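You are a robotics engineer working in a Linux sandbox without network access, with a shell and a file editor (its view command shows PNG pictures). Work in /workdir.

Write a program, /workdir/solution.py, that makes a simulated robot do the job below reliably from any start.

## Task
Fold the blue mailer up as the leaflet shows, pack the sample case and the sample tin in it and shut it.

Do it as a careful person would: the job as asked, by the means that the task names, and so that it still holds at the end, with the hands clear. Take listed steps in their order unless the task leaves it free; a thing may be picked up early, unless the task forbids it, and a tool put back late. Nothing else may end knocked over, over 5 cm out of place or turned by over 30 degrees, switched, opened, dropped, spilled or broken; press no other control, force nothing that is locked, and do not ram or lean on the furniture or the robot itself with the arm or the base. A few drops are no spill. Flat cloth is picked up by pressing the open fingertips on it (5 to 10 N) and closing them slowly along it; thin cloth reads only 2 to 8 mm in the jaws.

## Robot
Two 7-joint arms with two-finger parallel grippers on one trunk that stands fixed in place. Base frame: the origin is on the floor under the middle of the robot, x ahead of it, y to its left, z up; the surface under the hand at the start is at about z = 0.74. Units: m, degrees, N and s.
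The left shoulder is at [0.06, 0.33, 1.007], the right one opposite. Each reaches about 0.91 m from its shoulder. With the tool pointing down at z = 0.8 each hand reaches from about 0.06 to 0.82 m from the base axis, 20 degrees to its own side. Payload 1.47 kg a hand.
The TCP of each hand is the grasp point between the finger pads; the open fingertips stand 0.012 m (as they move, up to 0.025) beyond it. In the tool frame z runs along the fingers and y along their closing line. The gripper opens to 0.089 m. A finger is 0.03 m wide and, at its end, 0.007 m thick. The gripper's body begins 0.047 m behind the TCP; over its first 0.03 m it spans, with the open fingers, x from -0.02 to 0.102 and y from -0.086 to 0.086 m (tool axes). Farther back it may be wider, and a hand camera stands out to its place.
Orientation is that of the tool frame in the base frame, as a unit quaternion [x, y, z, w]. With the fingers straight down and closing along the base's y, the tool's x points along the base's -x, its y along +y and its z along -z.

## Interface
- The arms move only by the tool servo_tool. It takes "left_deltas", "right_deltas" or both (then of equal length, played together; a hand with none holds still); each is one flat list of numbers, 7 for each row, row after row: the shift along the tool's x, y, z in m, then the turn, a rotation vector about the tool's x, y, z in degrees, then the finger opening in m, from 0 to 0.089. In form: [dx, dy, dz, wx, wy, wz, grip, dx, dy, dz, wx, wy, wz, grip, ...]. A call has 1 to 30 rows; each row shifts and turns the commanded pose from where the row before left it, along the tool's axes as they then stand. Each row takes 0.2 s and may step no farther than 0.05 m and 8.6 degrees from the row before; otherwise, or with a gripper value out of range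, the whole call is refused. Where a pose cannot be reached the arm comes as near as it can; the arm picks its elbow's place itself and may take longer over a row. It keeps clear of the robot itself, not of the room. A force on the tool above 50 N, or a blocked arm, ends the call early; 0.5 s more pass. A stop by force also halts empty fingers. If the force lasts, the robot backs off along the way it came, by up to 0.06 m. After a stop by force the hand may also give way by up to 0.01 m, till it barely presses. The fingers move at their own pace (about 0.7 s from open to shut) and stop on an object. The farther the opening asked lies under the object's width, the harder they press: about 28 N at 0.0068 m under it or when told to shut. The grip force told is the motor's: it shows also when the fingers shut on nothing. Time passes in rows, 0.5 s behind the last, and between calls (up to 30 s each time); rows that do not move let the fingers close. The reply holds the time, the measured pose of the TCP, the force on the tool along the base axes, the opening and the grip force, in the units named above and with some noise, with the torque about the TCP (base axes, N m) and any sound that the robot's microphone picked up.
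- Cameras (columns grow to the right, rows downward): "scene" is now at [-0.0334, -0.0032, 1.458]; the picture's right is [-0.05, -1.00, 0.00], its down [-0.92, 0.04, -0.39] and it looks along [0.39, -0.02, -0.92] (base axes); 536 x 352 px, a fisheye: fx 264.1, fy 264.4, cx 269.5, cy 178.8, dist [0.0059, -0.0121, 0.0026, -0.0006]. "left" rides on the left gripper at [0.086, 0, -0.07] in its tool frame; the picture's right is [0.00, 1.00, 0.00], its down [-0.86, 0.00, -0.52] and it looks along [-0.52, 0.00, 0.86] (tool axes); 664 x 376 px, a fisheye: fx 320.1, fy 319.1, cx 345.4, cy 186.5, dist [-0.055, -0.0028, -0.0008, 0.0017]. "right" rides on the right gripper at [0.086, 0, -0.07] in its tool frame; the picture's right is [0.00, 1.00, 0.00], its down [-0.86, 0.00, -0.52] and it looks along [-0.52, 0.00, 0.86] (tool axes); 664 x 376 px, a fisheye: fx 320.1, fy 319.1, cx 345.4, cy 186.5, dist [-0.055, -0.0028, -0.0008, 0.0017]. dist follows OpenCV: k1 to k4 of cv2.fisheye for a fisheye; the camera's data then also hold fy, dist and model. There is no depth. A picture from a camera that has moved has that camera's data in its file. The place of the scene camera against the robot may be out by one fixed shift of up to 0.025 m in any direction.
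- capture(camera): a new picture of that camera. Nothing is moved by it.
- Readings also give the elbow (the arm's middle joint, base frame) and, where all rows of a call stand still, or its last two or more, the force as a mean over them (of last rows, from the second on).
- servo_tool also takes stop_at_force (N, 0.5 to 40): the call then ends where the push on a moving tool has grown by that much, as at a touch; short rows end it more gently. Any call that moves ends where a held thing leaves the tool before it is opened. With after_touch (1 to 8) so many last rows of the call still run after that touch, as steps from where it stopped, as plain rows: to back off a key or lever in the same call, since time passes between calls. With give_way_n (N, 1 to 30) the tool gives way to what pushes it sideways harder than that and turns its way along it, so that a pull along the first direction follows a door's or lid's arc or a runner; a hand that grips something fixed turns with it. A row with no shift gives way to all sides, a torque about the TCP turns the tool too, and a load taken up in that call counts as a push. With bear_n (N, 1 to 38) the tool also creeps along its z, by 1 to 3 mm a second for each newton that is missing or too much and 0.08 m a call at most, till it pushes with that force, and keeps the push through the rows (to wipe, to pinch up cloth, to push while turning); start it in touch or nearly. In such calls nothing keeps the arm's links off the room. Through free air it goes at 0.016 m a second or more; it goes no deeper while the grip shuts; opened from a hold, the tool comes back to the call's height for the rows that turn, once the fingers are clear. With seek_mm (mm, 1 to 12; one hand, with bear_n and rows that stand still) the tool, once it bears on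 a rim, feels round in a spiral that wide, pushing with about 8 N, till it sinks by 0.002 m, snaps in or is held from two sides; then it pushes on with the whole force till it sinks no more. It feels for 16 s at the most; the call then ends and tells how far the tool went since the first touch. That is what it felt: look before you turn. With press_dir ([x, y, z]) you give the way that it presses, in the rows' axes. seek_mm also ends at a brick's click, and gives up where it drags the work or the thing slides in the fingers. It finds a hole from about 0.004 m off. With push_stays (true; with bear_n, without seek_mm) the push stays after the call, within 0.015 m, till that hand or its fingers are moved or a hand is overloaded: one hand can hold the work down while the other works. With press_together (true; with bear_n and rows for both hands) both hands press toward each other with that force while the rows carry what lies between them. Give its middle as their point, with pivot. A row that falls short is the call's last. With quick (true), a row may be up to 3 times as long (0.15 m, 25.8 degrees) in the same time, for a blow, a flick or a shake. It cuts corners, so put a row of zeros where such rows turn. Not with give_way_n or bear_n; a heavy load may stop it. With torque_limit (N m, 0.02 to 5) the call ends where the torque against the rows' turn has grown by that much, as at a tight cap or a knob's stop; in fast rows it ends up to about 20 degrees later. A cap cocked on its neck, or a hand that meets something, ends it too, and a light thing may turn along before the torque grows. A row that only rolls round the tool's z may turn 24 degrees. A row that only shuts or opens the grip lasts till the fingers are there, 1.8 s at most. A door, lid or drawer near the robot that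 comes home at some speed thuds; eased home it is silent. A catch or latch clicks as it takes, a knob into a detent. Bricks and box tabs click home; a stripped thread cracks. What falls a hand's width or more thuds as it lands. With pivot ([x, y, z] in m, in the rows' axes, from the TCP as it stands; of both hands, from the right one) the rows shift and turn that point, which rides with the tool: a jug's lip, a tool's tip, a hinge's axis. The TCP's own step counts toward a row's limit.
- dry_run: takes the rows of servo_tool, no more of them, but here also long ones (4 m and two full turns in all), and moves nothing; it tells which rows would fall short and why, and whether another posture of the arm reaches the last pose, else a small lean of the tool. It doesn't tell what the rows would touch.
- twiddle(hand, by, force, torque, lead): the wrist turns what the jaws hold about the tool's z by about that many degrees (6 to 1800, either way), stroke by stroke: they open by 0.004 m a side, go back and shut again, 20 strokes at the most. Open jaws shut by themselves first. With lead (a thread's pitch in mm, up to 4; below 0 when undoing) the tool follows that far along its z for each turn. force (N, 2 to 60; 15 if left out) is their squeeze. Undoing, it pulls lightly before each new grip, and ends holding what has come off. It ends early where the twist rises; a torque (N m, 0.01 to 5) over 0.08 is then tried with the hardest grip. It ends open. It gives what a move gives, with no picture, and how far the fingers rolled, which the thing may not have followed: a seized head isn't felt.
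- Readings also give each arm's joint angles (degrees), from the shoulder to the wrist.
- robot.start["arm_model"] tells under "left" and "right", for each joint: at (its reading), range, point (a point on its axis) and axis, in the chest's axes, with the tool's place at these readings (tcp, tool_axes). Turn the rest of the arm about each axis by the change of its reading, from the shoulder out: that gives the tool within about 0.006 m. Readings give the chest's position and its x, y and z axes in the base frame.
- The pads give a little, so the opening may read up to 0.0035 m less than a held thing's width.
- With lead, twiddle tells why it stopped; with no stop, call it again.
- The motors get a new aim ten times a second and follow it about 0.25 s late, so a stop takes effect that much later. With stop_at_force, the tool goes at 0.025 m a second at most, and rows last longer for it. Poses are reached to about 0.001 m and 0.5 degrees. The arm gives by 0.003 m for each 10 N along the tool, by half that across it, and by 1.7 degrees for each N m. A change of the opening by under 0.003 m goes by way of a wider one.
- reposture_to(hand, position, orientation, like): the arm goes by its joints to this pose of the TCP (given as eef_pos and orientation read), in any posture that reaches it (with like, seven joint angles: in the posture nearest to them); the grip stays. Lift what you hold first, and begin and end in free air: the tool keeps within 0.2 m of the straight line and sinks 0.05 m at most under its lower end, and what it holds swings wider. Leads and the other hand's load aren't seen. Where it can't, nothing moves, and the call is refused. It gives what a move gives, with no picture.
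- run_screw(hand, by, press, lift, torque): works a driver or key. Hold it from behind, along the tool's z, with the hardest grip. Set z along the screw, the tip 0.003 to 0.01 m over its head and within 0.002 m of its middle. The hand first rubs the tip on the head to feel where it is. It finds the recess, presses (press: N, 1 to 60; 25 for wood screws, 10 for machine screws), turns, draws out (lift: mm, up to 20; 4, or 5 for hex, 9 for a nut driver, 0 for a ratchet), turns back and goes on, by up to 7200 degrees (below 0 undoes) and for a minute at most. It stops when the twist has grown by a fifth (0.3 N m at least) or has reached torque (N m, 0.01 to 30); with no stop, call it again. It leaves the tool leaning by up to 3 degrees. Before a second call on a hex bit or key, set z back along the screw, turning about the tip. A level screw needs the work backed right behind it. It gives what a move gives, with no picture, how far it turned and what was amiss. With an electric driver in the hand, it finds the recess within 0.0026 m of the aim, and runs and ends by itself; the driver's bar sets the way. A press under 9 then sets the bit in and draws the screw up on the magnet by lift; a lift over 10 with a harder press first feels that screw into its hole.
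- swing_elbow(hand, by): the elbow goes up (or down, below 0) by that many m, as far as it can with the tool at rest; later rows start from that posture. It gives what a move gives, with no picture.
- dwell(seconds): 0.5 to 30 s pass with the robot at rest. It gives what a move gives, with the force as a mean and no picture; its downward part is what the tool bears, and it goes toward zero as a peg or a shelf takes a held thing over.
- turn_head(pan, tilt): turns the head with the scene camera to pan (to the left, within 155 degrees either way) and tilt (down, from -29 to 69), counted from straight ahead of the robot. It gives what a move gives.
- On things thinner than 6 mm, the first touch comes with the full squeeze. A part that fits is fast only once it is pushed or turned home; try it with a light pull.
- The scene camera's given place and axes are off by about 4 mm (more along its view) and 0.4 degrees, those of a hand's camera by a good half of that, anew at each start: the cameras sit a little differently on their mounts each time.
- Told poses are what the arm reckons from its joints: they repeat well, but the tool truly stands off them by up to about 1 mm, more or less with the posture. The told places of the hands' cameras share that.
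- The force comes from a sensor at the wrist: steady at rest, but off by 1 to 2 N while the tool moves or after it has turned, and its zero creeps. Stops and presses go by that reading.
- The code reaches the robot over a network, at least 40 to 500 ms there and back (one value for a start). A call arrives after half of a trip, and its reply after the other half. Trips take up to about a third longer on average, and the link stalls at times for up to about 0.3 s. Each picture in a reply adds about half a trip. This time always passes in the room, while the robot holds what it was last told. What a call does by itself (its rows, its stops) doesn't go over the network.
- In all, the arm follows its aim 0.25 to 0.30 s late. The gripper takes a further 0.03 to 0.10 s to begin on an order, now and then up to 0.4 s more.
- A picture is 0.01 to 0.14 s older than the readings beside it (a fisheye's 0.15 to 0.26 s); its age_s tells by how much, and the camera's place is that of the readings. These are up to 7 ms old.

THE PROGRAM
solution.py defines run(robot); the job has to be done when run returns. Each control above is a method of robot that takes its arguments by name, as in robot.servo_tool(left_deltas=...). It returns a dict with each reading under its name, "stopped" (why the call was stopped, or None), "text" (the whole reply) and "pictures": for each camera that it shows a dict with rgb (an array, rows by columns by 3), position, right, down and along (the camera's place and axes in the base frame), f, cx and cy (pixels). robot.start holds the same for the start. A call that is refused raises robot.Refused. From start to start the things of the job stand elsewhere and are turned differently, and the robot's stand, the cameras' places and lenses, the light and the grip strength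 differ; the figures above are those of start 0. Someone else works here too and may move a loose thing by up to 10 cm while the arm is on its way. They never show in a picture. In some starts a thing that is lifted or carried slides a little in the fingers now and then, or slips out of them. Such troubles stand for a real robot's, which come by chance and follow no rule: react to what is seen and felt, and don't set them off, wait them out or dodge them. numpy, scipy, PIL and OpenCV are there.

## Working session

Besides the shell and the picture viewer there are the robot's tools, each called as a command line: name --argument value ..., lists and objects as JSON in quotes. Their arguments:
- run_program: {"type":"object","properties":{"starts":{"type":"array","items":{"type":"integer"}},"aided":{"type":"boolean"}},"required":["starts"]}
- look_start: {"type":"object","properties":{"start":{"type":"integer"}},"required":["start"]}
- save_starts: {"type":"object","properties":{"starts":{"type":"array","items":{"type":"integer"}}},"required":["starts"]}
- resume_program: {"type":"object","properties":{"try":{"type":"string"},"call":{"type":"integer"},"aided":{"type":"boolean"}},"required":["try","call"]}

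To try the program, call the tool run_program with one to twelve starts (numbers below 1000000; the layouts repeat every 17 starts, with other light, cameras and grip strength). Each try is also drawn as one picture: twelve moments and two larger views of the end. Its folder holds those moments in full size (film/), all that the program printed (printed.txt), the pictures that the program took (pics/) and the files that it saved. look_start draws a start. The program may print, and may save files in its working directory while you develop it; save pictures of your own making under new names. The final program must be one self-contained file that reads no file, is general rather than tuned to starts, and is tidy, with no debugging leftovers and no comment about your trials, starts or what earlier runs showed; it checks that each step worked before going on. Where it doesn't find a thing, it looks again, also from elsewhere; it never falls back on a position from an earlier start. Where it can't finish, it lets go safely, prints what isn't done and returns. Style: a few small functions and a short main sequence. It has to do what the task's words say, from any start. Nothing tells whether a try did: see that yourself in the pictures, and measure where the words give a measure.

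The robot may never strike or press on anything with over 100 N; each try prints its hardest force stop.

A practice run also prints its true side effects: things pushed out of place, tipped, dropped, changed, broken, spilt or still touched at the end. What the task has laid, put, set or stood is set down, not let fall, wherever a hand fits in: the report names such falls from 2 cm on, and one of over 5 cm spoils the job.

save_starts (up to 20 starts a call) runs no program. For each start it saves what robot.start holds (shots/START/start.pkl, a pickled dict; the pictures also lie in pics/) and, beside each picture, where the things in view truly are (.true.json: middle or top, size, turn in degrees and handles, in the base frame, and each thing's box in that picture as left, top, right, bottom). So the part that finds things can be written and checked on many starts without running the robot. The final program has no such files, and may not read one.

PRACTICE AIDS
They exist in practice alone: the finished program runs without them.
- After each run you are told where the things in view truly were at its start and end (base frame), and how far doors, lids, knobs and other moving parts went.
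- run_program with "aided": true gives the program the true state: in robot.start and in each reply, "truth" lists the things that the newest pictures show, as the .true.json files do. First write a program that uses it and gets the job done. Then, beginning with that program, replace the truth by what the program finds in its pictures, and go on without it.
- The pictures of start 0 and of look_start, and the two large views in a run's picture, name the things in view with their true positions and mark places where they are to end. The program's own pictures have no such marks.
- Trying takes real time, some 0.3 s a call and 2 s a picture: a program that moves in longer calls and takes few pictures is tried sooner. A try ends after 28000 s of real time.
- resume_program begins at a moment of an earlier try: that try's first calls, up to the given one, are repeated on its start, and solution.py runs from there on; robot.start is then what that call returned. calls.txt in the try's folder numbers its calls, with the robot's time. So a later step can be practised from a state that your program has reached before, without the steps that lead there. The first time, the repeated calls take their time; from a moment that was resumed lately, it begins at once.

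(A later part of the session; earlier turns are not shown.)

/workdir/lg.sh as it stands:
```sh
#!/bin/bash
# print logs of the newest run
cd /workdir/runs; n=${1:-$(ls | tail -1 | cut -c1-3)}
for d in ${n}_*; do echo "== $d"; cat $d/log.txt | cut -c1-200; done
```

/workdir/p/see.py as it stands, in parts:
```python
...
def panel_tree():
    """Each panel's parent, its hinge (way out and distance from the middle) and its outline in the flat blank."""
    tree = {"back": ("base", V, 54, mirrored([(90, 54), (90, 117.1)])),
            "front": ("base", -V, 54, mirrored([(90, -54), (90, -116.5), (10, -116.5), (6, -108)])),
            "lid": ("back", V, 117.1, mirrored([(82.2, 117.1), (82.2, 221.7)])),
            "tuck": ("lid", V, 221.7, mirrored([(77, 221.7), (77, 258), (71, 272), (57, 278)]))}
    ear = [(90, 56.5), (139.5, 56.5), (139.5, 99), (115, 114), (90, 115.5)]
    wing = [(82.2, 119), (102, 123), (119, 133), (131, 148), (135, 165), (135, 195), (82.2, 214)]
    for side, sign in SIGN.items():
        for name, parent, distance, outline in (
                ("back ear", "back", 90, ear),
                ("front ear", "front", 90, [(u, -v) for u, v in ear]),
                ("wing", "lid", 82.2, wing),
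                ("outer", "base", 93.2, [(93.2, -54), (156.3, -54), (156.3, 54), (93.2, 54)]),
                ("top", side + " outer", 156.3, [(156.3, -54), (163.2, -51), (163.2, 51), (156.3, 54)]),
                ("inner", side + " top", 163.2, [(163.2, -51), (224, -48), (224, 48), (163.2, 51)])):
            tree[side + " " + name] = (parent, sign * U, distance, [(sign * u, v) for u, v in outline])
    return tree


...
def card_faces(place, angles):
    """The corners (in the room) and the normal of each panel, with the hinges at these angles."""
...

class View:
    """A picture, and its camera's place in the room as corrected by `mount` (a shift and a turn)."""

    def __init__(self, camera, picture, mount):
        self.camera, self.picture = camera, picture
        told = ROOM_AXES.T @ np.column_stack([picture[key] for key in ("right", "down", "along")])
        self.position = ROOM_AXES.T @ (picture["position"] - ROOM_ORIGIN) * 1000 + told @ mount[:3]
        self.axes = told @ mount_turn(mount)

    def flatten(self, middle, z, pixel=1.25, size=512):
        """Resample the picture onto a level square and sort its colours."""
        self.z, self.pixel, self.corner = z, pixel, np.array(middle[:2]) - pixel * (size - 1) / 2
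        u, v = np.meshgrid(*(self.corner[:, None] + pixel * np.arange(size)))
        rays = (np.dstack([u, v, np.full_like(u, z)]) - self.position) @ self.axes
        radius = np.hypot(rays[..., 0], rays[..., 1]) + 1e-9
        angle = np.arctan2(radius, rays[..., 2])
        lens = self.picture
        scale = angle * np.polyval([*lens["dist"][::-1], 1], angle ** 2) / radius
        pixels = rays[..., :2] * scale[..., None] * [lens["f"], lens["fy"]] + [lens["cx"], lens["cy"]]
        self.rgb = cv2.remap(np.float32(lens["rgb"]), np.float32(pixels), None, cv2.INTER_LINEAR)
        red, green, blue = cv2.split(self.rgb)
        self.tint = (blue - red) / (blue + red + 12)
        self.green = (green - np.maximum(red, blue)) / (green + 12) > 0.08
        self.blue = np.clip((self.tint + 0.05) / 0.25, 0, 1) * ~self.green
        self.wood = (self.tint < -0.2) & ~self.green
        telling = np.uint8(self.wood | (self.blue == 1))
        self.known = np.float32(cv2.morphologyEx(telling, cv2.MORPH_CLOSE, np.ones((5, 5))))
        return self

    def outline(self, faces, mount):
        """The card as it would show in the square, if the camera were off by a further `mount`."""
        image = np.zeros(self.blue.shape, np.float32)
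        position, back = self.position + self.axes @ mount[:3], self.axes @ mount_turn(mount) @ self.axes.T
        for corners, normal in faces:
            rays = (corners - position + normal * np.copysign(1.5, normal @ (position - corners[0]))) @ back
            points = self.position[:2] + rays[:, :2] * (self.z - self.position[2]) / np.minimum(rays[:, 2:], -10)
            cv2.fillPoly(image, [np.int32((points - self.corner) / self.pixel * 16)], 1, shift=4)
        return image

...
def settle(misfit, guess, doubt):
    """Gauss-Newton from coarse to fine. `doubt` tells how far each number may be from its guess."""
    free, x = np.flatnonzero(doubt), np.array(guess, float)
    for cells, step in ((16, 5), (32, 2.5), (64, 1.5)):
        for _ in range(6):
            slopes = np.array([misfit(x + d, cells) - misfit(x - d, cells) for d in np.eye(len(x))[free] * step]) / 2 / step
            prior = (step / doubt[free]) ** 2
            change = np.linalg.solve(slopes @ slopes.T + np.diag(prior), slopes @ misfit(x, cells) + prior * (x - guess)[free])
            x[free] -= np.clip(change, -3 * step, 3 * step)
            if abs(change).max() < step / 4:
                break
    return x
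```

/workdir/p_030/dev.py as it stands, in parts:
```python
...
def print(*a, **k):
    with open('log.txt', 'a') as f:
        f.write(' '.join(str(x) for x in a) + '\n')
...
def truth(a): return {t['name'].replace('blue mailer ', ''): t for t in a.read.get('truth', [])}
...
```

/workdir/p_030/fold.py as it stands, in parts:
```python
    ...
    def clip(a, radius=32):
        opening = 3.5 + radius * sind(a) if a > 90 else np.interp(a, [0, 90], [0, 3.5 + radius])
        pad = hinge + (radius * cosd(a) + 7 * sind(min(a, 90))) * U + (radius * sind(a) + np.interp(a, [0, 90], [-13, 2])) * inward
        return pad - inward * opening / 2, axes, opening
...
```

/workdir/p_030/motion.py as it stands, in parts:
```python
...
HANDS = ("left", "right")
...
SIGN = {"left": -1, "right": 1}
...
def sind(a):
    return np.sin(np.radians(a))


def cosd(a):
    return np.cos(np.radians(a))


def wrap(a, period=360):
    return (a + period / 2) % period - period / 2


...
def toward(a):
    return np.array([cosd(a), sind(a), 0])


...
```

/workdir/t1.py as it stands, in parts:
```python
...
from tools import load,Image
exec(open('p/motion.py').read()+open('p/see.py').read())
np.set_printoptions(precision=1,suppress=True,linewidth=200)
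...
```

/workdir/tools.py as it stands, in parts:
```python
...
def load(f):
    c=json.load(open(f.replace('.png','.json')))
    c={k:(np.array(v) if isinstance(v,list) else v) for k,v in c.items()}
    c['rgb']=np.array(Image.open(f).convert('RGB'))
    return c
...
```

View /workdir/v/a.png

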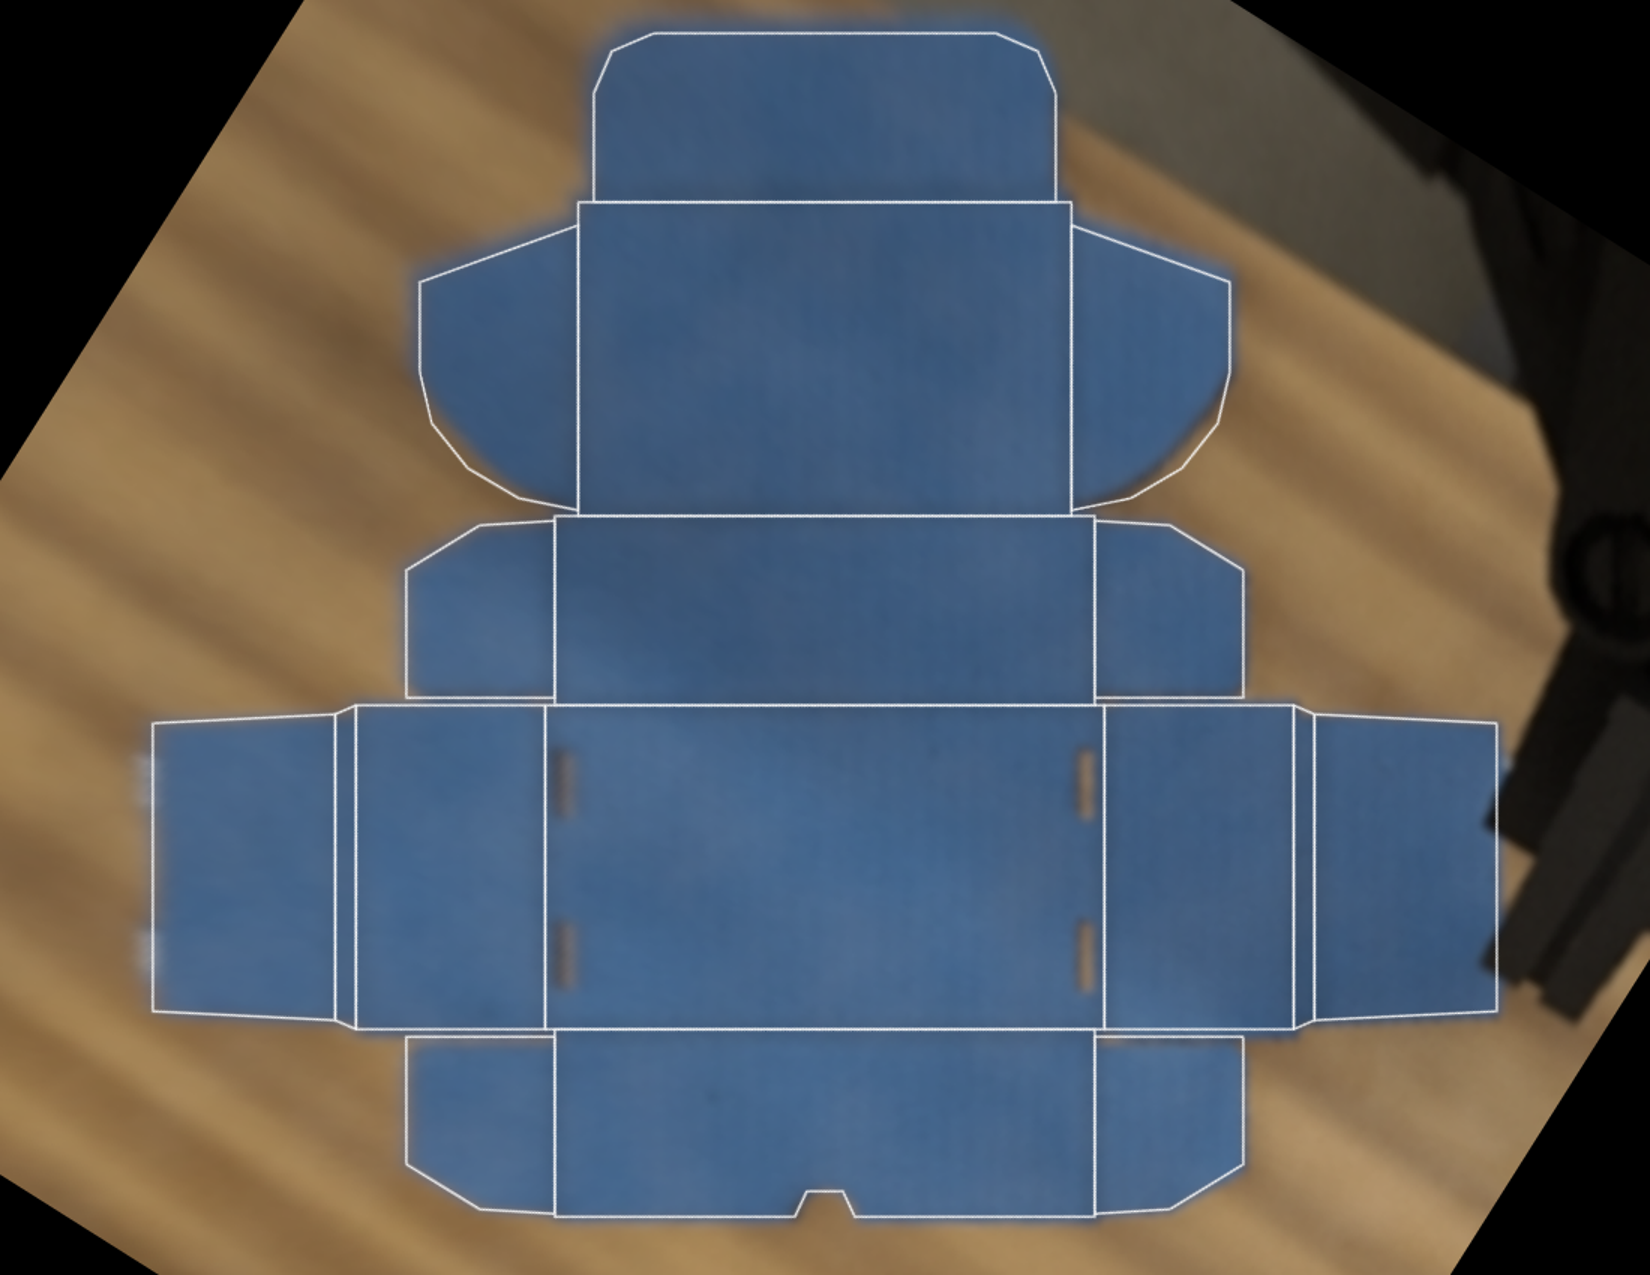

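```bash
cd /workdir && python3 - <<'E'
s=open('p/see.py').read()
s=s.replace("np.clip((self.tint + 0.05) / 0.25, 0, 1)","np.clip(0.55 + self.tint / 0.35, 0, 1)")
s=s.replace("""1, shift=4)
        return image""","""1, shift=4)
        return (image + cv2.erode(image, cv2.getStructuringElement(cv2.MORPH_CROSS, (3, 3)))) / 2""")
open('p/see.py','w').write(s)
E
python3 t1.py; cat > t2.py <<'E'
import glob,pickle,time,sys
from tools import load,Image
exec(open('p/motion.py').read()+open('p/see.py').read())
acc=0;wt=0
for d in sorted(glob.glob('runs/031*')):
    x,m=pickle.load(open(d+'/cal.pkl','rb'))
    fs=sorted(glob.glob(d+'/pics/*.png'));hs=[f for f in fs if 'scene' not in f and '/000' not in f][:4]
    mid=x[:2]+80*toward(x[2]+90)[:2]
    for f in hs:
        c=f.split('_')[-1][:-4];v=View(c,load(f),m[c]).flatten(mid,3,.4,1601)
        R=cv2.getRotationMatrix2D((800,800),x[2],1);k=cv2.warpAffine(np.float32(cv2.morphologyEx(np.uint8(v.known),cv2.MORPH_CLOSE,np.ones((21,21)))),R,(1601,1601))[...,None]
        im=cv2.warpAffine(v.rgb,R,(1601,1601))*k
        acc=acc+im+im[:,::-1];wt=wt+k+k[:,::-1]
im=acc/(wt+1e-6);np.save('v/avg.npy',im)
r,g,b=im.transpose(2,0,1);t=(b-r)/(b+r+12)
cs=max(cv2.findContours(np.uint8(t>-.018)*(wt[...,0]>3),cv2.RETR_EXTERNAL,cv2.CHAIN_APPROX_NONE)[0],key=len)
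P=(cv2.approxPolyDP(cs,1.5,True)[:,0]-800)*.4+[0,80]
print([tuple(p.round(1).tolist()) for p in P if p[0]>=0])
im=np.uint8(np.clip(im*1.2,0,255)).copy()
for c,n in card_faces((0,0,0),np.zeros(16)): 
  if c[:,0].max()>0: cv2.polylines(im,[np.int32(((np.maximum(c[:,:2],[0,-999])-[0,80])/.4+800)*16)],True,(255,255,255),1,cv2.LINE_AA,4)
Image.fromarray(im[::-1][270:1320,200:1400]).save('v/a.png')
E
python3 t2.py
```

```text
runs/031_start14 [ 0.8 -1.6  0.3] [[0.6, -0.1, -3.7, -9.5, -0.3, -3.8], [1.3, -0.0, 2.4, -2.5, 5.4, -1.4], [1.0, 12.3, 10.7, -1.9, -0.3, 0.3]] 0.2 2.6
runs/031_start3 [-0.1  0.3 -0.1] [[3.7, -1.4, -1.6, -4.2, -1.1, -2.0], [-0.9, 1.0, 3.7, -2.3, -0.1, 1.1], [9.1, -3.9, 13.0, -3.5, 0.8, 0.4]] 0.1 2.6
runs/031_start5 [0.9 1.  0.2] [[0.2, 2.3, -0.8, -0.4, 0.6, -0.9], [0.8, 1.9, 2.0, 0.6, -1.1, 1.5], [10.4, 9.4, 9.4, -0.8, -0.1, 0.4]] 0.1 2.6
runs/031_start6 [-0.1  1.2 -0.2] [[-0.1, 0.4, 0.1, 2.2, -1.3, 0.6], [-1.5, 1.7, 3.4, 1.0, 0.8, 5.7], [0.6, 18.2, 3.2, -0.1, -2.0, -0.2]] 0.1 2.8
[(53.6, 278.0), (63.6, 276.0), (69.6, 272.4), (74.0, 267.2), (76.4, 262.0), (77.6, 253.6), (77.6, 224.0), (82.4, 219.2), (83.6, 214.8), (86.8, 212.4), (132.0, 196.8), (135.6, 193.2), (135.6, 163.6), (134.0, 160.0), (119.6, 140.4), (110.0, 130.8), (99.6, 123.6), (88.8, 119.6), (86.8, 118.0), (93.2, 114.0), (114.4, 112.4), (134.0, 101.6), (138.8, 98.0), (139.6, 95.6), (139.2, 61.2), (136.8, 57.2), (138.0, 55.2), (153.6, 54.8), (155.6, 54.0), (157.6, 51.6), (161.6, 50.4), (218.8, 48.0), (222.8, 46.0), (223.6, 39.6), (225.6, 34.8), (225.2, 19.2), (223.2, 14.4), (223.2, -14.8), (225.6, -22.4), (225.6, -34.8), (223.6, -40.4), (222.8, -47.2), (221.2, -48.4), (213.2, -49.2), (160.4, -51.2), (152.8, -55.6), (137.6, -56.4), (136.8, -58.4), (139.6, -64.0), (139.2, -98.4), (134.4, -102.4),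 (117.2, -112.0), (112.4, -113.6), (92.8, -114.8), (88.0, -116.8), (14.4, -117.2), (11.6, -116.4), (8.4, -111.2), (5.6, -108.4), (2.4, -106.8)]
```

View /workdir/v/a.png

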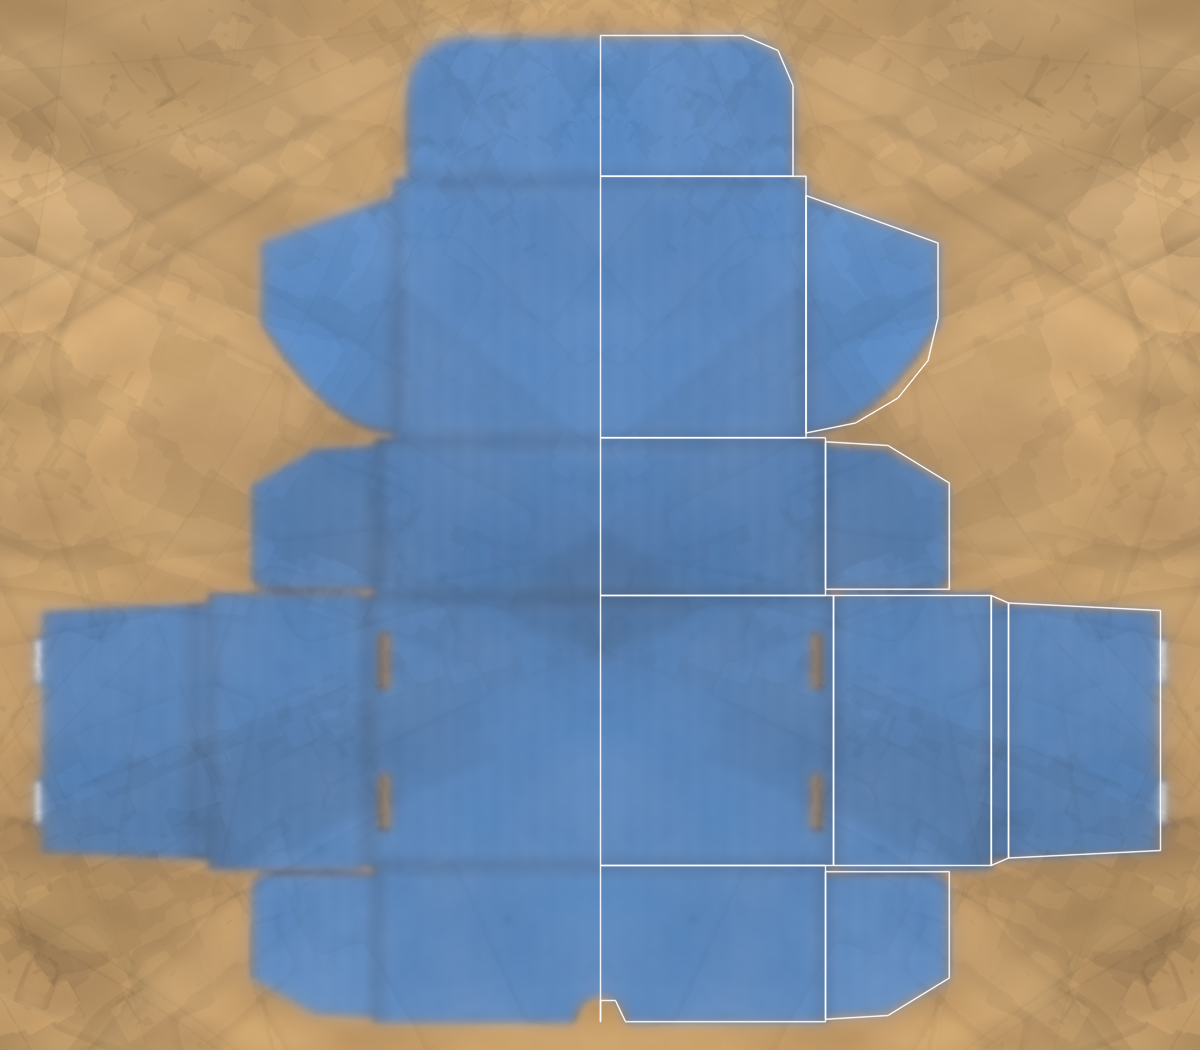

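```bash
cd /workdir && python3 - <<'E'
s=open('p/see.py').read()
s=s.replace("(90, -116.5), (10, -116.5), (6, -108)","(90, -117), (11, -117), (5, -107)")
s=s.replace("(77, 221.7), (77, 258), (71, 272), (57, 278)","(77.6, 221.7), (77.6, 259), (71, 272), (58, 278)")
s=s.replace("ear = [(90, 56.5), (139.5, 56.5), (139.5, 99), (115, 114), (90, 115.5)]","ear = [(90, 56.5), (139.5, 56.5), (139.5, 99), (115, 113), (90, 115)]")
s=s.replace("wing = [(82.2, 119), (102, 123), (119, 133), (131, 148), (135, 165), (135, 195), (82.2, 214)]","wing = [(82.2, 118), (100, 123), (119, 139), (135.6, 162), (135.6, 195.5), (82.2, 214)]")
s=s.replace("[(93.2, -54), (156.3, -54), (156.3, 54), (93.2, 54)]","[(93.2, -55.5), (156.3, -55.5), (156.3, 55.5), (93.2, 55.5)]")
s=s.replace("[(156.3, -54), (163.2, -51), (163.2, 51), (156.3, 54)]","[(156.3, -51), (163.2, -51), (163.2, 51), (156.3, 51)]")
s=s.replace("(224, -48), (224, 48)","(224.3, -48.3), (224.3, 48.3)")
s=s.replace("< step / 4","< step / 8")
open('p/see.py','w').write(s)
E
python3 t1.py; cat > t3.py <<'E'
import glob,pickle,time,sys
from tools import load,Image
exec(open('p/motion.py').read()+open('p/see.py').read())
rows=[]
for d in sorted(glob.glob('runs/031*')):
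    x,m=pickle.load(open(d+'/cal.pkl','rb'))
    fs=sorted(glob.glob(d+'/pics/*.png'));hs=[f for f in fs if 'scene' not in f and '/000' not in f];sc=[f for f in fs if 'scene' in f][-1]
    r=[]
    for f in (sc,hs[3]):
        c=f.split('_')[-1][:-4];v=View(c,load(f),m[c]).flatten((0,680),0,3,340)
        r+=[np.uint8(v.rgb)[::-1],cv2.applyColorMap(np.uint8(np.clip(128+v.tint*300,0,255)),cv2.COLORMAP_JET)[::-1,:,::-1]]
    rows.append(np.hstack(r))
Image.fromarray(np.vstack(rows)).save('v/a.png')
E
python3 t3.py
```

```text
runs/031_start14 [ 0.8 -1.5  0.4] [[0.9, -0.2, -4.0, -10.1, -0.8, -3.8], [2.0, 1.2, 2.1, -0.4, 5.1, -2.8], [1.0, 14.6, 0.9, -1.9, -0.6, 0.8]] 0.1 2.9
runs/031_start3 [ 0.2 -0.2  0.1] [[1.3, 0.0, -1.5, -2.8, 1.4, -1.8], [-1.1, 1.4, 2.8, -1.9, 1.1, -1.1], [9.3, 4.3, 2.7, -0.3, 1.0, 0.1]] 0.1 2.7
runs/031_start5 [0.9 0.9 0.1] [[1.8, 2.6, -1.2, -0.3, -1.5, -1.7], [-0.3, 1.8, 1.7, 0.4, 0.2, 2.0], [8.6, 8.8, 8.8, -1.0, 0.4, -0.8]] 0.1 2.4
runs/031_start6 [-0.4  1.1 -0.2] [[-0.2, 0.4, -0.2, 2.3, -1.6, 0.8], [-0.8, 1.2, 3.3, -0.0, -0.1, 6.1], [-3.8, 16.3, -0.4, -1.1, -0.4, 0.2]] 0.1 2.8
```

View /workdir/v/a.png

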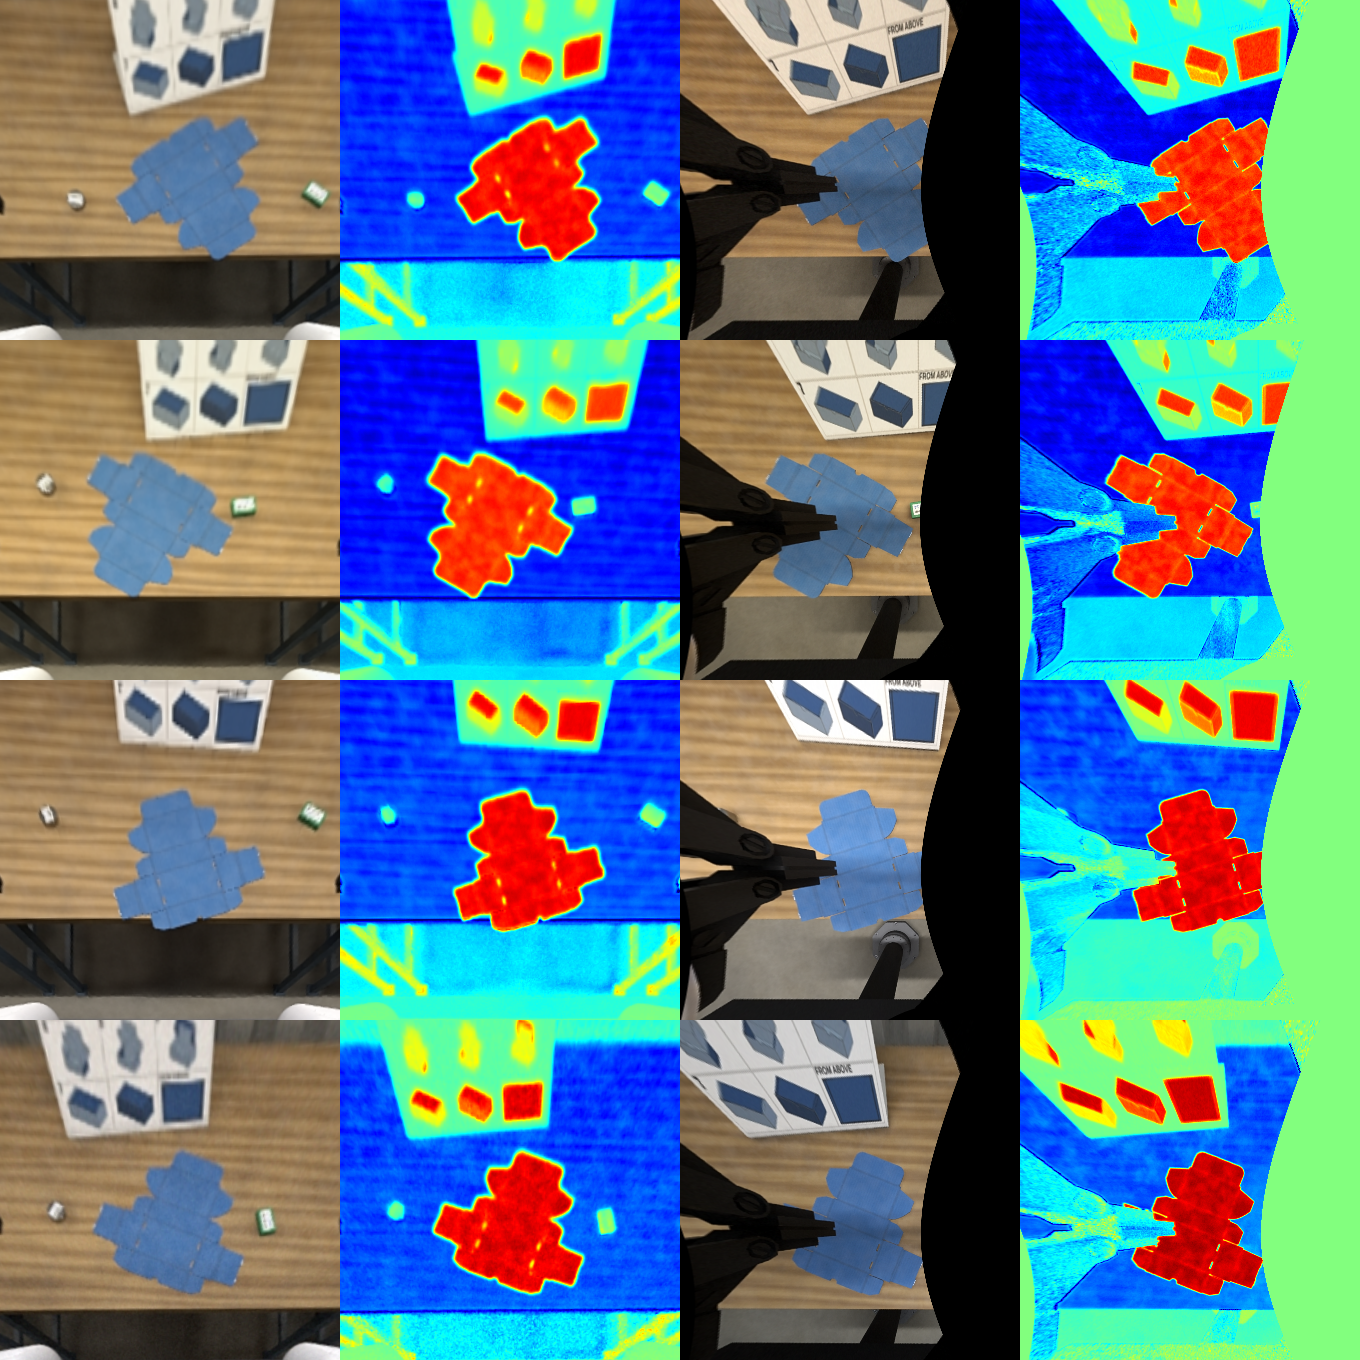

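```bash
cd /workdir && python3 - <<'E'
s=open('p/see.py').read()
a=s.index("        self.rgb = cv2.remap"); b=s.index("    def outline")
s=s[:a]+'''        self.sort_colours(cv2.remap(np.float32(lens["rgb"]), np.float32(pixels), None, cv2.INTER_LINEAR))
        return self

    def sort_colours(self, rgb):
        warm = (rgb[..., 0] > 1.4 * rgb[..., 2]) & (rgb[..., 0] > 60)
        self.rgb = rgb * np.float32(WOOD / np.median(rgb[warm], axis=0)) if warm.mean() > 0.03 else rgb
        red, green, blue = cv2.split(self.rgb)
        tint = (blue - red) / (blue + red + 12)
        self.green = green - np.maximum(red, blue) > 0.1 * green + 2
        self.blue = np.clip(0.55 + tint / 0.35, 0, 1) * ~self.green
        self.wood = (tint < -0.2) & (red > 50) & ~self.green
        self.pale = (abs(tint) < 0.17) & (red > 50) & ~self.green
        telling = np.uint8(self.wood | (self.blue == 1))
        self.known = np.float32(cv2.morphologyEx(telling, cv2.MORPH_CLOSE, np.ones((7, 7))))

'''+s[b:]
s=s.replace('''class View:''','''WOOD = np.array([170, 130, 80])
CAMERAS = (*HANDS, "scene")


class View:''')
s+='''

def best_match(scores):
    """Of score maps by angle, the highest score with its pixel and angle."""
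    return max((cv2.minMaxLoc(score)[1::2] + (angle,) for angle, score in scores.items()))


def spot_item(view, name):
    """Score, place and turn of the best match for an item's top: a pale middle in a green rim, or a pale disc."""
    across, along = np.mgrid[-46:46.1:view.pixel, -46:46.1:view.pixel]
    rim, scores = view.green if name == "case" else view.wood | (view.blue == 1), {}
    for angle in range(0, 180, 3) if name == "case" else [0]:
        x, y = along * cosd(angle) + across * sind(angle), across * cosd(angle) - along * sind(angle)
        out = np.maximum(abs(x) - 29, abs(y) - 17.5) if name == "case" else np.hypot(x, y) - 26
        scores[angle] = np.prod([cv2.filter2D(np.float32(colour), -1, np.float32(part / part.sum()))
                                 for colour, part in ((view.pale, out < 0), (rim, abs(out - 3) < 3))], axis=0)
    score, pixel, angle = best_match(scores)
    return score, view.corner + np.array(pixel) * view.pixel, angle


def free_depth(scene):
    """How far ahead the table begins, and where the first thing stands behind the mailer."""
    view = scene.flatten((0, 650), 0, 2)
    middle = slice(256 - 140, 256 + 140)
    brightness = np.median(view.rgb[:, middle, 0] * view.wood[:, middle], axis=1)
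    first = np.argmax(ndimage.minimum_filter1d(np.mean(view.rgb[:, middle].max(axis=2) * ~view.pale[:, middle] > 100, axis=1), 21, origin=-10) > 0.6)
    standing = cv2.morphologyEx(np.uint8(view.pale[first + 120:, middle]), cv2.MORPH_OPEN, np.ones((5, 5)))
    boxes = cv2.connectedComponentsWithStats(standing)[2][1:]
    last = first + 120 + min(boxes[boxes[:, cv2.CC_STAT_AREA] > 2500, cv2.CC_STAT_TOP], default=120)
    return view.corner[1] + view.pixel * np.array([first, last])


def search_card(scene, angles, turns):
    """Rough place of the mailer, wherever it lies."""
    view = scene.flatten((0, 560), 3, 4, 255)
    evidence = np.float32(view.blue == 1) - view.wood
    scores = {a: cv2.filter2D(evidence, -1, view.outline(card_faces((0, 560, a), angles), np.zeros(6)),
                              borderType=cv2.BORDER_CONSTANT) for a in turns}
    _, pixel, angle = best_match(scores)
    return np.array([*view.corner + np.array(pixel) * view.pixel, angle])
'''
s=s.replace("    brightness = np.median(view.rgb[:, middle, 0] * view.wood[:, middle], axis=1)\n","")
open('p/see.py','w').write(s)
E
python3 t1.py; cat > t4.py <<'E'
import glob,pickle,time,sys,json
from tools import load,Image
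exec(open('p/motion.py').read()+open('p/see.py').read())
np.set_printoptions(precision=1,suppress=True,linewidth=200)
L={}
for n in range(17):
    f=f'shots/{n}/pics/000_scene.png';T={t['name']:t for g in glob.glob(f'shots/{n}/pics/*.true.json') for t in json.load(open(g))['things']}
    m=T['blue mailer'];tp=np.array([-m['centre'][1]*1000,m['centre'][0]*1000,wrap(m['yaw']+90)])
    v=View('scene',load(f),np.zeros(6));t=time.time();p=search_card(v,np.zeros(16),range(-180,180,5));d=free_depth(v)-(p-tp)[1]
    print(n,tp,p-tp,d,d[1]-d[0],'%.1f'%(time.time()-t));L[n]=(tp,d)
pickle.dump(L,open('v/layouts.pkl','wb'))
ims=[]
for d in sorted(glob.glob('runs/031*')):
    x,m=pickle.load(open(d+'/cal.pkl','rb'));place,T=pickle.load(open(d+'/truth.pkl','rb'))
    hs=[f for f in sorted(glob.glob(d+'/pics/*.png')) if 'scene' not in f and '/000' not in f];r=[];o=''
    for i in (0,4,6,1,5,7):
        f=hs[i];c=f.split('_')[-1][:-4];name='tin' if c=='left' else 'case';t=T['sample '+name];tp=np.array([-t['centre'][1],t['centre'][0]])*1000
        v=View(c,load(f),m[c]).flatten((SIGN[c]*300,600),18,2,400) if i<2 else View(c,load(f),m[c]).flatten(tp,18,1,300)
        s,p,a=spot_item(v,name);o+=' | %s %.2f %s %d'%(name,s,p-tp,wrap(a-t['yaw']-90,180)*(name=='case'))
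        v.flatten(p,18,.5,200);r.append(np.vstack([np.uint8(v.rgb.clip(0,255)),np.uint8(np.dstack([v.wood,v.green,v.pale]))*255]))
    ims.append(np.hstack(r));print(d,o)
Image.fromarray(np.vstack(ims)).resize((900,1200)).save('v/a.png')
E
python3 t4.py
```

```text
runs/031_start14 [ 0.6 -1.6  0.2] [[1.1, 2.4, -5.6, -4.6, -1.9, -1.9], [3.7, 1.0, 1.7, -1.2, 2.6, -1.6], [-3.7, 17.8, -6.6, -1.8, 0.8, 1.4]] 0.2 2.5
runs/031_start3 [-0.2  0.3  0.1] [[1.0, 1.5, -2.1, 0.2, 1.6, -0.8], [-0.3, 1.5, 2.2, -0.9, -0.0, -0.8], [12.0, 4.2, 0.8, -1.2, 0.5, -1.2]] 0.1 2.7
runs/031_start5 [1.5 0.5 0.4] [[-1.3, 2.3, -2.6, -0.9, 2.3, -2.3], [-0.6, 0.8, -1.4, -1.1, 1.8, 0.1], [7.7, 10.5, -2.9, -2.1, 0.9, -0.8]] 0.1 2.6
runs/031_start6 [-0.4  0.7 -0.3] [[-1.3, -1.3, -1.4, 0.0, -0.5, 1.2], [0.2, 1.8, 1.3, 0.5, -1.0, 6.3], [-4.2, 17.1, -6.8, -1.6, -0.3, 4.0]] 0.1 2.6
0 [143. 565. -13.] [17. 11.  3.] [414. 920.] 506.0 0.5
1 [ 83. 528.  23.] [-19.   4.   2.] [367. 633.] 266.0 0.5
2 [ -2. 574. -48.] [10. -2. -2.] [363. 623.] 260.0 0.5
3 [-29. 690. 151.] [-11.   2.  -1.] [421. 897.] 476.0 0.5
4 [ -9. 583. -95.] [ 9. -7.  0.] [318. 634.] 316.0 0.5
5 [ 57. 574.  17.] [-9. 18. -2.] [469. 985.] 516.0 0.5
6 [ -5. 512. -21.] [ 5. 24.  1.] [319. 649.] 330.0 0.5
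7 [  90.  621. -106.] [14. 11.  1.] [368. 890.] 522.0 0.5
8 [ 91. 517.  -2.] [  9. -13.   2.] [318. 774.] 456.0 0.5
9 [ 93. 477. 119.] [-25.  19.   1.] [266. 722.] 456.0 0.5
10 [ 114.  562. -116.] [-14.  34.   1.] [315. 809.] 494.0 0.5
11 [105. 451.  -5.] [-13.   5.   0.] [320. 776.] 456.0 0.4
12 [112. 507.  22.] [-16.  17.  -2.] [314. 764.] 450.0 0.5
13 [  28.  597. -127.] [ 0. -1.  2.] [372. 720.] 348.0 0.5
14 [  50.  675. -148.] [-2. 25.  3.] [418. 826.] 408.0 0.5
15 [ 96. 529. -23.] [ 4. -5. -2.] [314. 768.] 454.0 0.5
16 [192. 470. -26.] [16. -6.  1.] [317. 667.] 350.0 0.5
runs/031_start14  | tin 0.81 [ 1. -2.] 0 | tin 0.94 [ 1.5 -0.5] 0 | tin 0.65 [ 2.5 -1.5] 0 | case 0.72 [-1.  0.] -1 | case 0.67 [0.5 0.5] -1 | case 0.62 [0.5 0.5] -1
runs/031_start3  | tin 0.92 [ 1. -1.] 0 | tin 0.95 [0.5 2.5] 0 | tin 0.74 [39.5 17.5] 0 | case 0.68 [-1.  1.] 0 | case 0.66 [1.5 0.5] -3 | case 0.64 [1.5 0.5] 3
runs/031_start5  | tin 0.87 [ 1. -2.] 0 | tin 0.92 [ 0.5 -0.5] 0 | tin 0.24 [-51.5 -78.5] 0 | case 0.75 [1. 0.] 0 | case 0.69 [-0.5 -0.5] 0 | case 0.67 [0.5 0.5] 3
runs/031_start6  | tin 0.94 [0. 1.] 0 | tin 0.94 [1.5 1.5] 0 | tin 0.61 [ 1.5 -0.5] 0 | case 0.75 [-3. -2.] 1 | case 0.67 [ 0.5 -1.5] 1 | case 0.61 [ 1.5 -2.5] 1
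```

View /workdir/v/a.png

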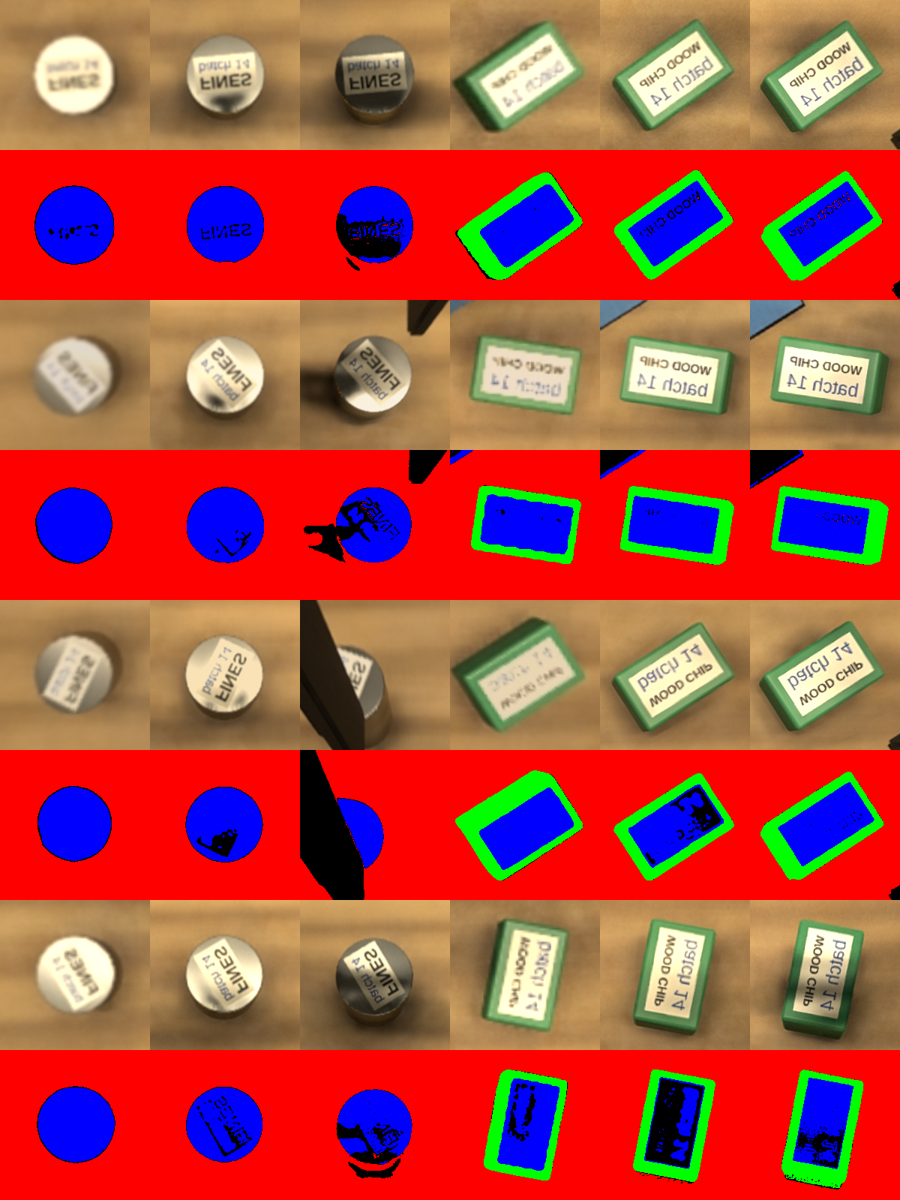

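```bash
cd /workdir
(./lg.sh 017; ./lg.sh 024; ./lg.sh 027) | grep -v "^clip\|^   " | sed 's/ #[0-9]* t[0-9]*//; s/ [LR] [-0-9,]* F[-0-9,]* g[0-9]*//g' | cut -c1-110
```

```text
== 017_start11
gripped | 105,452,-5
carried | 3,407,-1
edge | 0,0,0
arc | 0,0,0 llw=40 rlw=40
wings | 0,-1,0 llw=15 rlw=15
scoop | 0,0,0 rlw=40
fork | 0,0,0 bw=104 l=6 rlw=26
released | 0,0,0 bw=53 l=1 rlw=19
behind | 0,0,0 bw=57
over | 1,-1,-1 bw=138 lbe=-4 l=-37 rbe=-4
insist | 1,-3,-2 bw=146 lbe=-26 l=-51 rbe=-24
held | 1,-4,-2
back wall | 1,-4,-2 bw=82 lbe=-12 l=-26 rbe=-10
RESUME | 0,0,0
under | 0,0,0
touch | 0,1,0 fw=2
lifted | 1,2,1 fw=61
over | 1,2,1 fw=146 lfe=-22 rfe=-22
insist | 1,2,1 fw=151 lfe=-41 rfe=-41
held | 1,2,1 fw=154 lfe=-54 rfe=-54
front wall | 1,2,1 fw=90 lfe=-28 rfe=-28
RESUME | 0,0,0 bw=80
over | -81,-26,-8
insist | -81,-26,-8
ear | -81,-27,-8 rbe=-7
over | -81,-27,-8
insist | -81,-27,-8
ear | -81,-27,-8
edge | -4,2,0
arc | -10,3,0 bw=78
arc | -10,3,0
released | -9,3,0
scoop | -10,3,0
up | -10,3,0
released | -9,3,0
start | 0,0,0
roll | 0,0,0
roll | 0,0,0
roll | 0,1,0
roll | 0,1,0
roll | 0,1,0
roll | -1,2,0
roll | -1,2,0
roll | -1,2,0
roll | -1,2,0
roll | -1,2,0
roll | -1,3,0
roll | -1,3,0
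open | -1,3,0
up | -1,3,0
end | -1,3,0
== 024_start11
start | 0,0,0 bw=53 rlw=19
over | 0,0,0 bw=140 lbe=-9 llw=15 l=-41 rbe=-9
insist | 0,0,0 bw=150 lbe=-35 l=-55 rbe=-35
held | 0,0,0 bw=158 lbe=-67 l=-66 rbe=-67
back wall | 0,0,0 bw=90 lbe=-37 l=-35 rbe=-29
over | 1,3,1 fw=145 lfe=-20 rfe=-20
insist | 1,3,1 fw=155 lfe=-56 rfe=-56
held | 1,3,1 lfe=-62 rfe=-62
front wall | 1,3,1 fw=93 lfe=-34 rfe=-34
RESUME | 0,0,0
held | 1,2,0
flap | 1,2,0 rfe=88
held | 0,0,0
flap | 0,0,0 rbe=87
RESUME | 0,0,0
== 027_start11
start | 0,0,0 bw=89 fw=93 lfe=-34 l=-35 rbe=-29 rfe=-34 rlw=19
grasp | 0,0,0 lbe=-37 llw=15
down | 0,0,0
put | 0,0,0
grasp | 0,0,0
down | 0,0,0
put | 0,0,0
gripped | 2,406,0
carried | 0,529,0
held | 0,0,0
flap | 0,0,0 rfe=90
held | 0,0,0
flap | 1,-3,-2 rbe=90
RESUME | 0,0,0
held | 0,1,0
flap | 0,1,0 lfe=89
held | 0,0,0
flap | 0,0,0 lbe=89
edge | 0,0,0
arc | 0,0,0 liw=46
released | 0,0,0 liw=19
up | 0,0,0 liw=34 low=78
released | 0,0,0 liw=20
RESUME | 0,0,0 low=40 rfe=82
edge | 0,0,0 bw=88 lbe=85 lfe=85 low=38
arc | 0,0,0 riw=49 rwt=11
released | 0,0,0 riw=20 rwt=0
up | 0,0,0 fw=88 lfe=84 riw=36 row=78 rwt=8
released | 0,0,0 riw=21 rwt=1
start | 0,0,0 rfe=88 row=42
roll | 0,0,0 rfe=90 riw=44 row=90 rwt=99
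pinch | 0,0,0 riw=99 rwt=73
pinch | 0,0,0 riw=111 rwt=69
open | 0,0,0 riw=105 rwt=74
pressed | 0,0,0 riw=86 rwt=94
side | 0,0,0
RESUME | 0,0,0 lbe=82 lfe=82 low=33
hold side | 0,0,0
start | 0,0,0 lfe=84 low=43
roll | 0,1,0 lbe=90 lfe=90 liw=44 low=90
pinch | 0,1,0 liw=94
pinch | -1,2,0 liw=110
open | -1,2,0 liw=104
```

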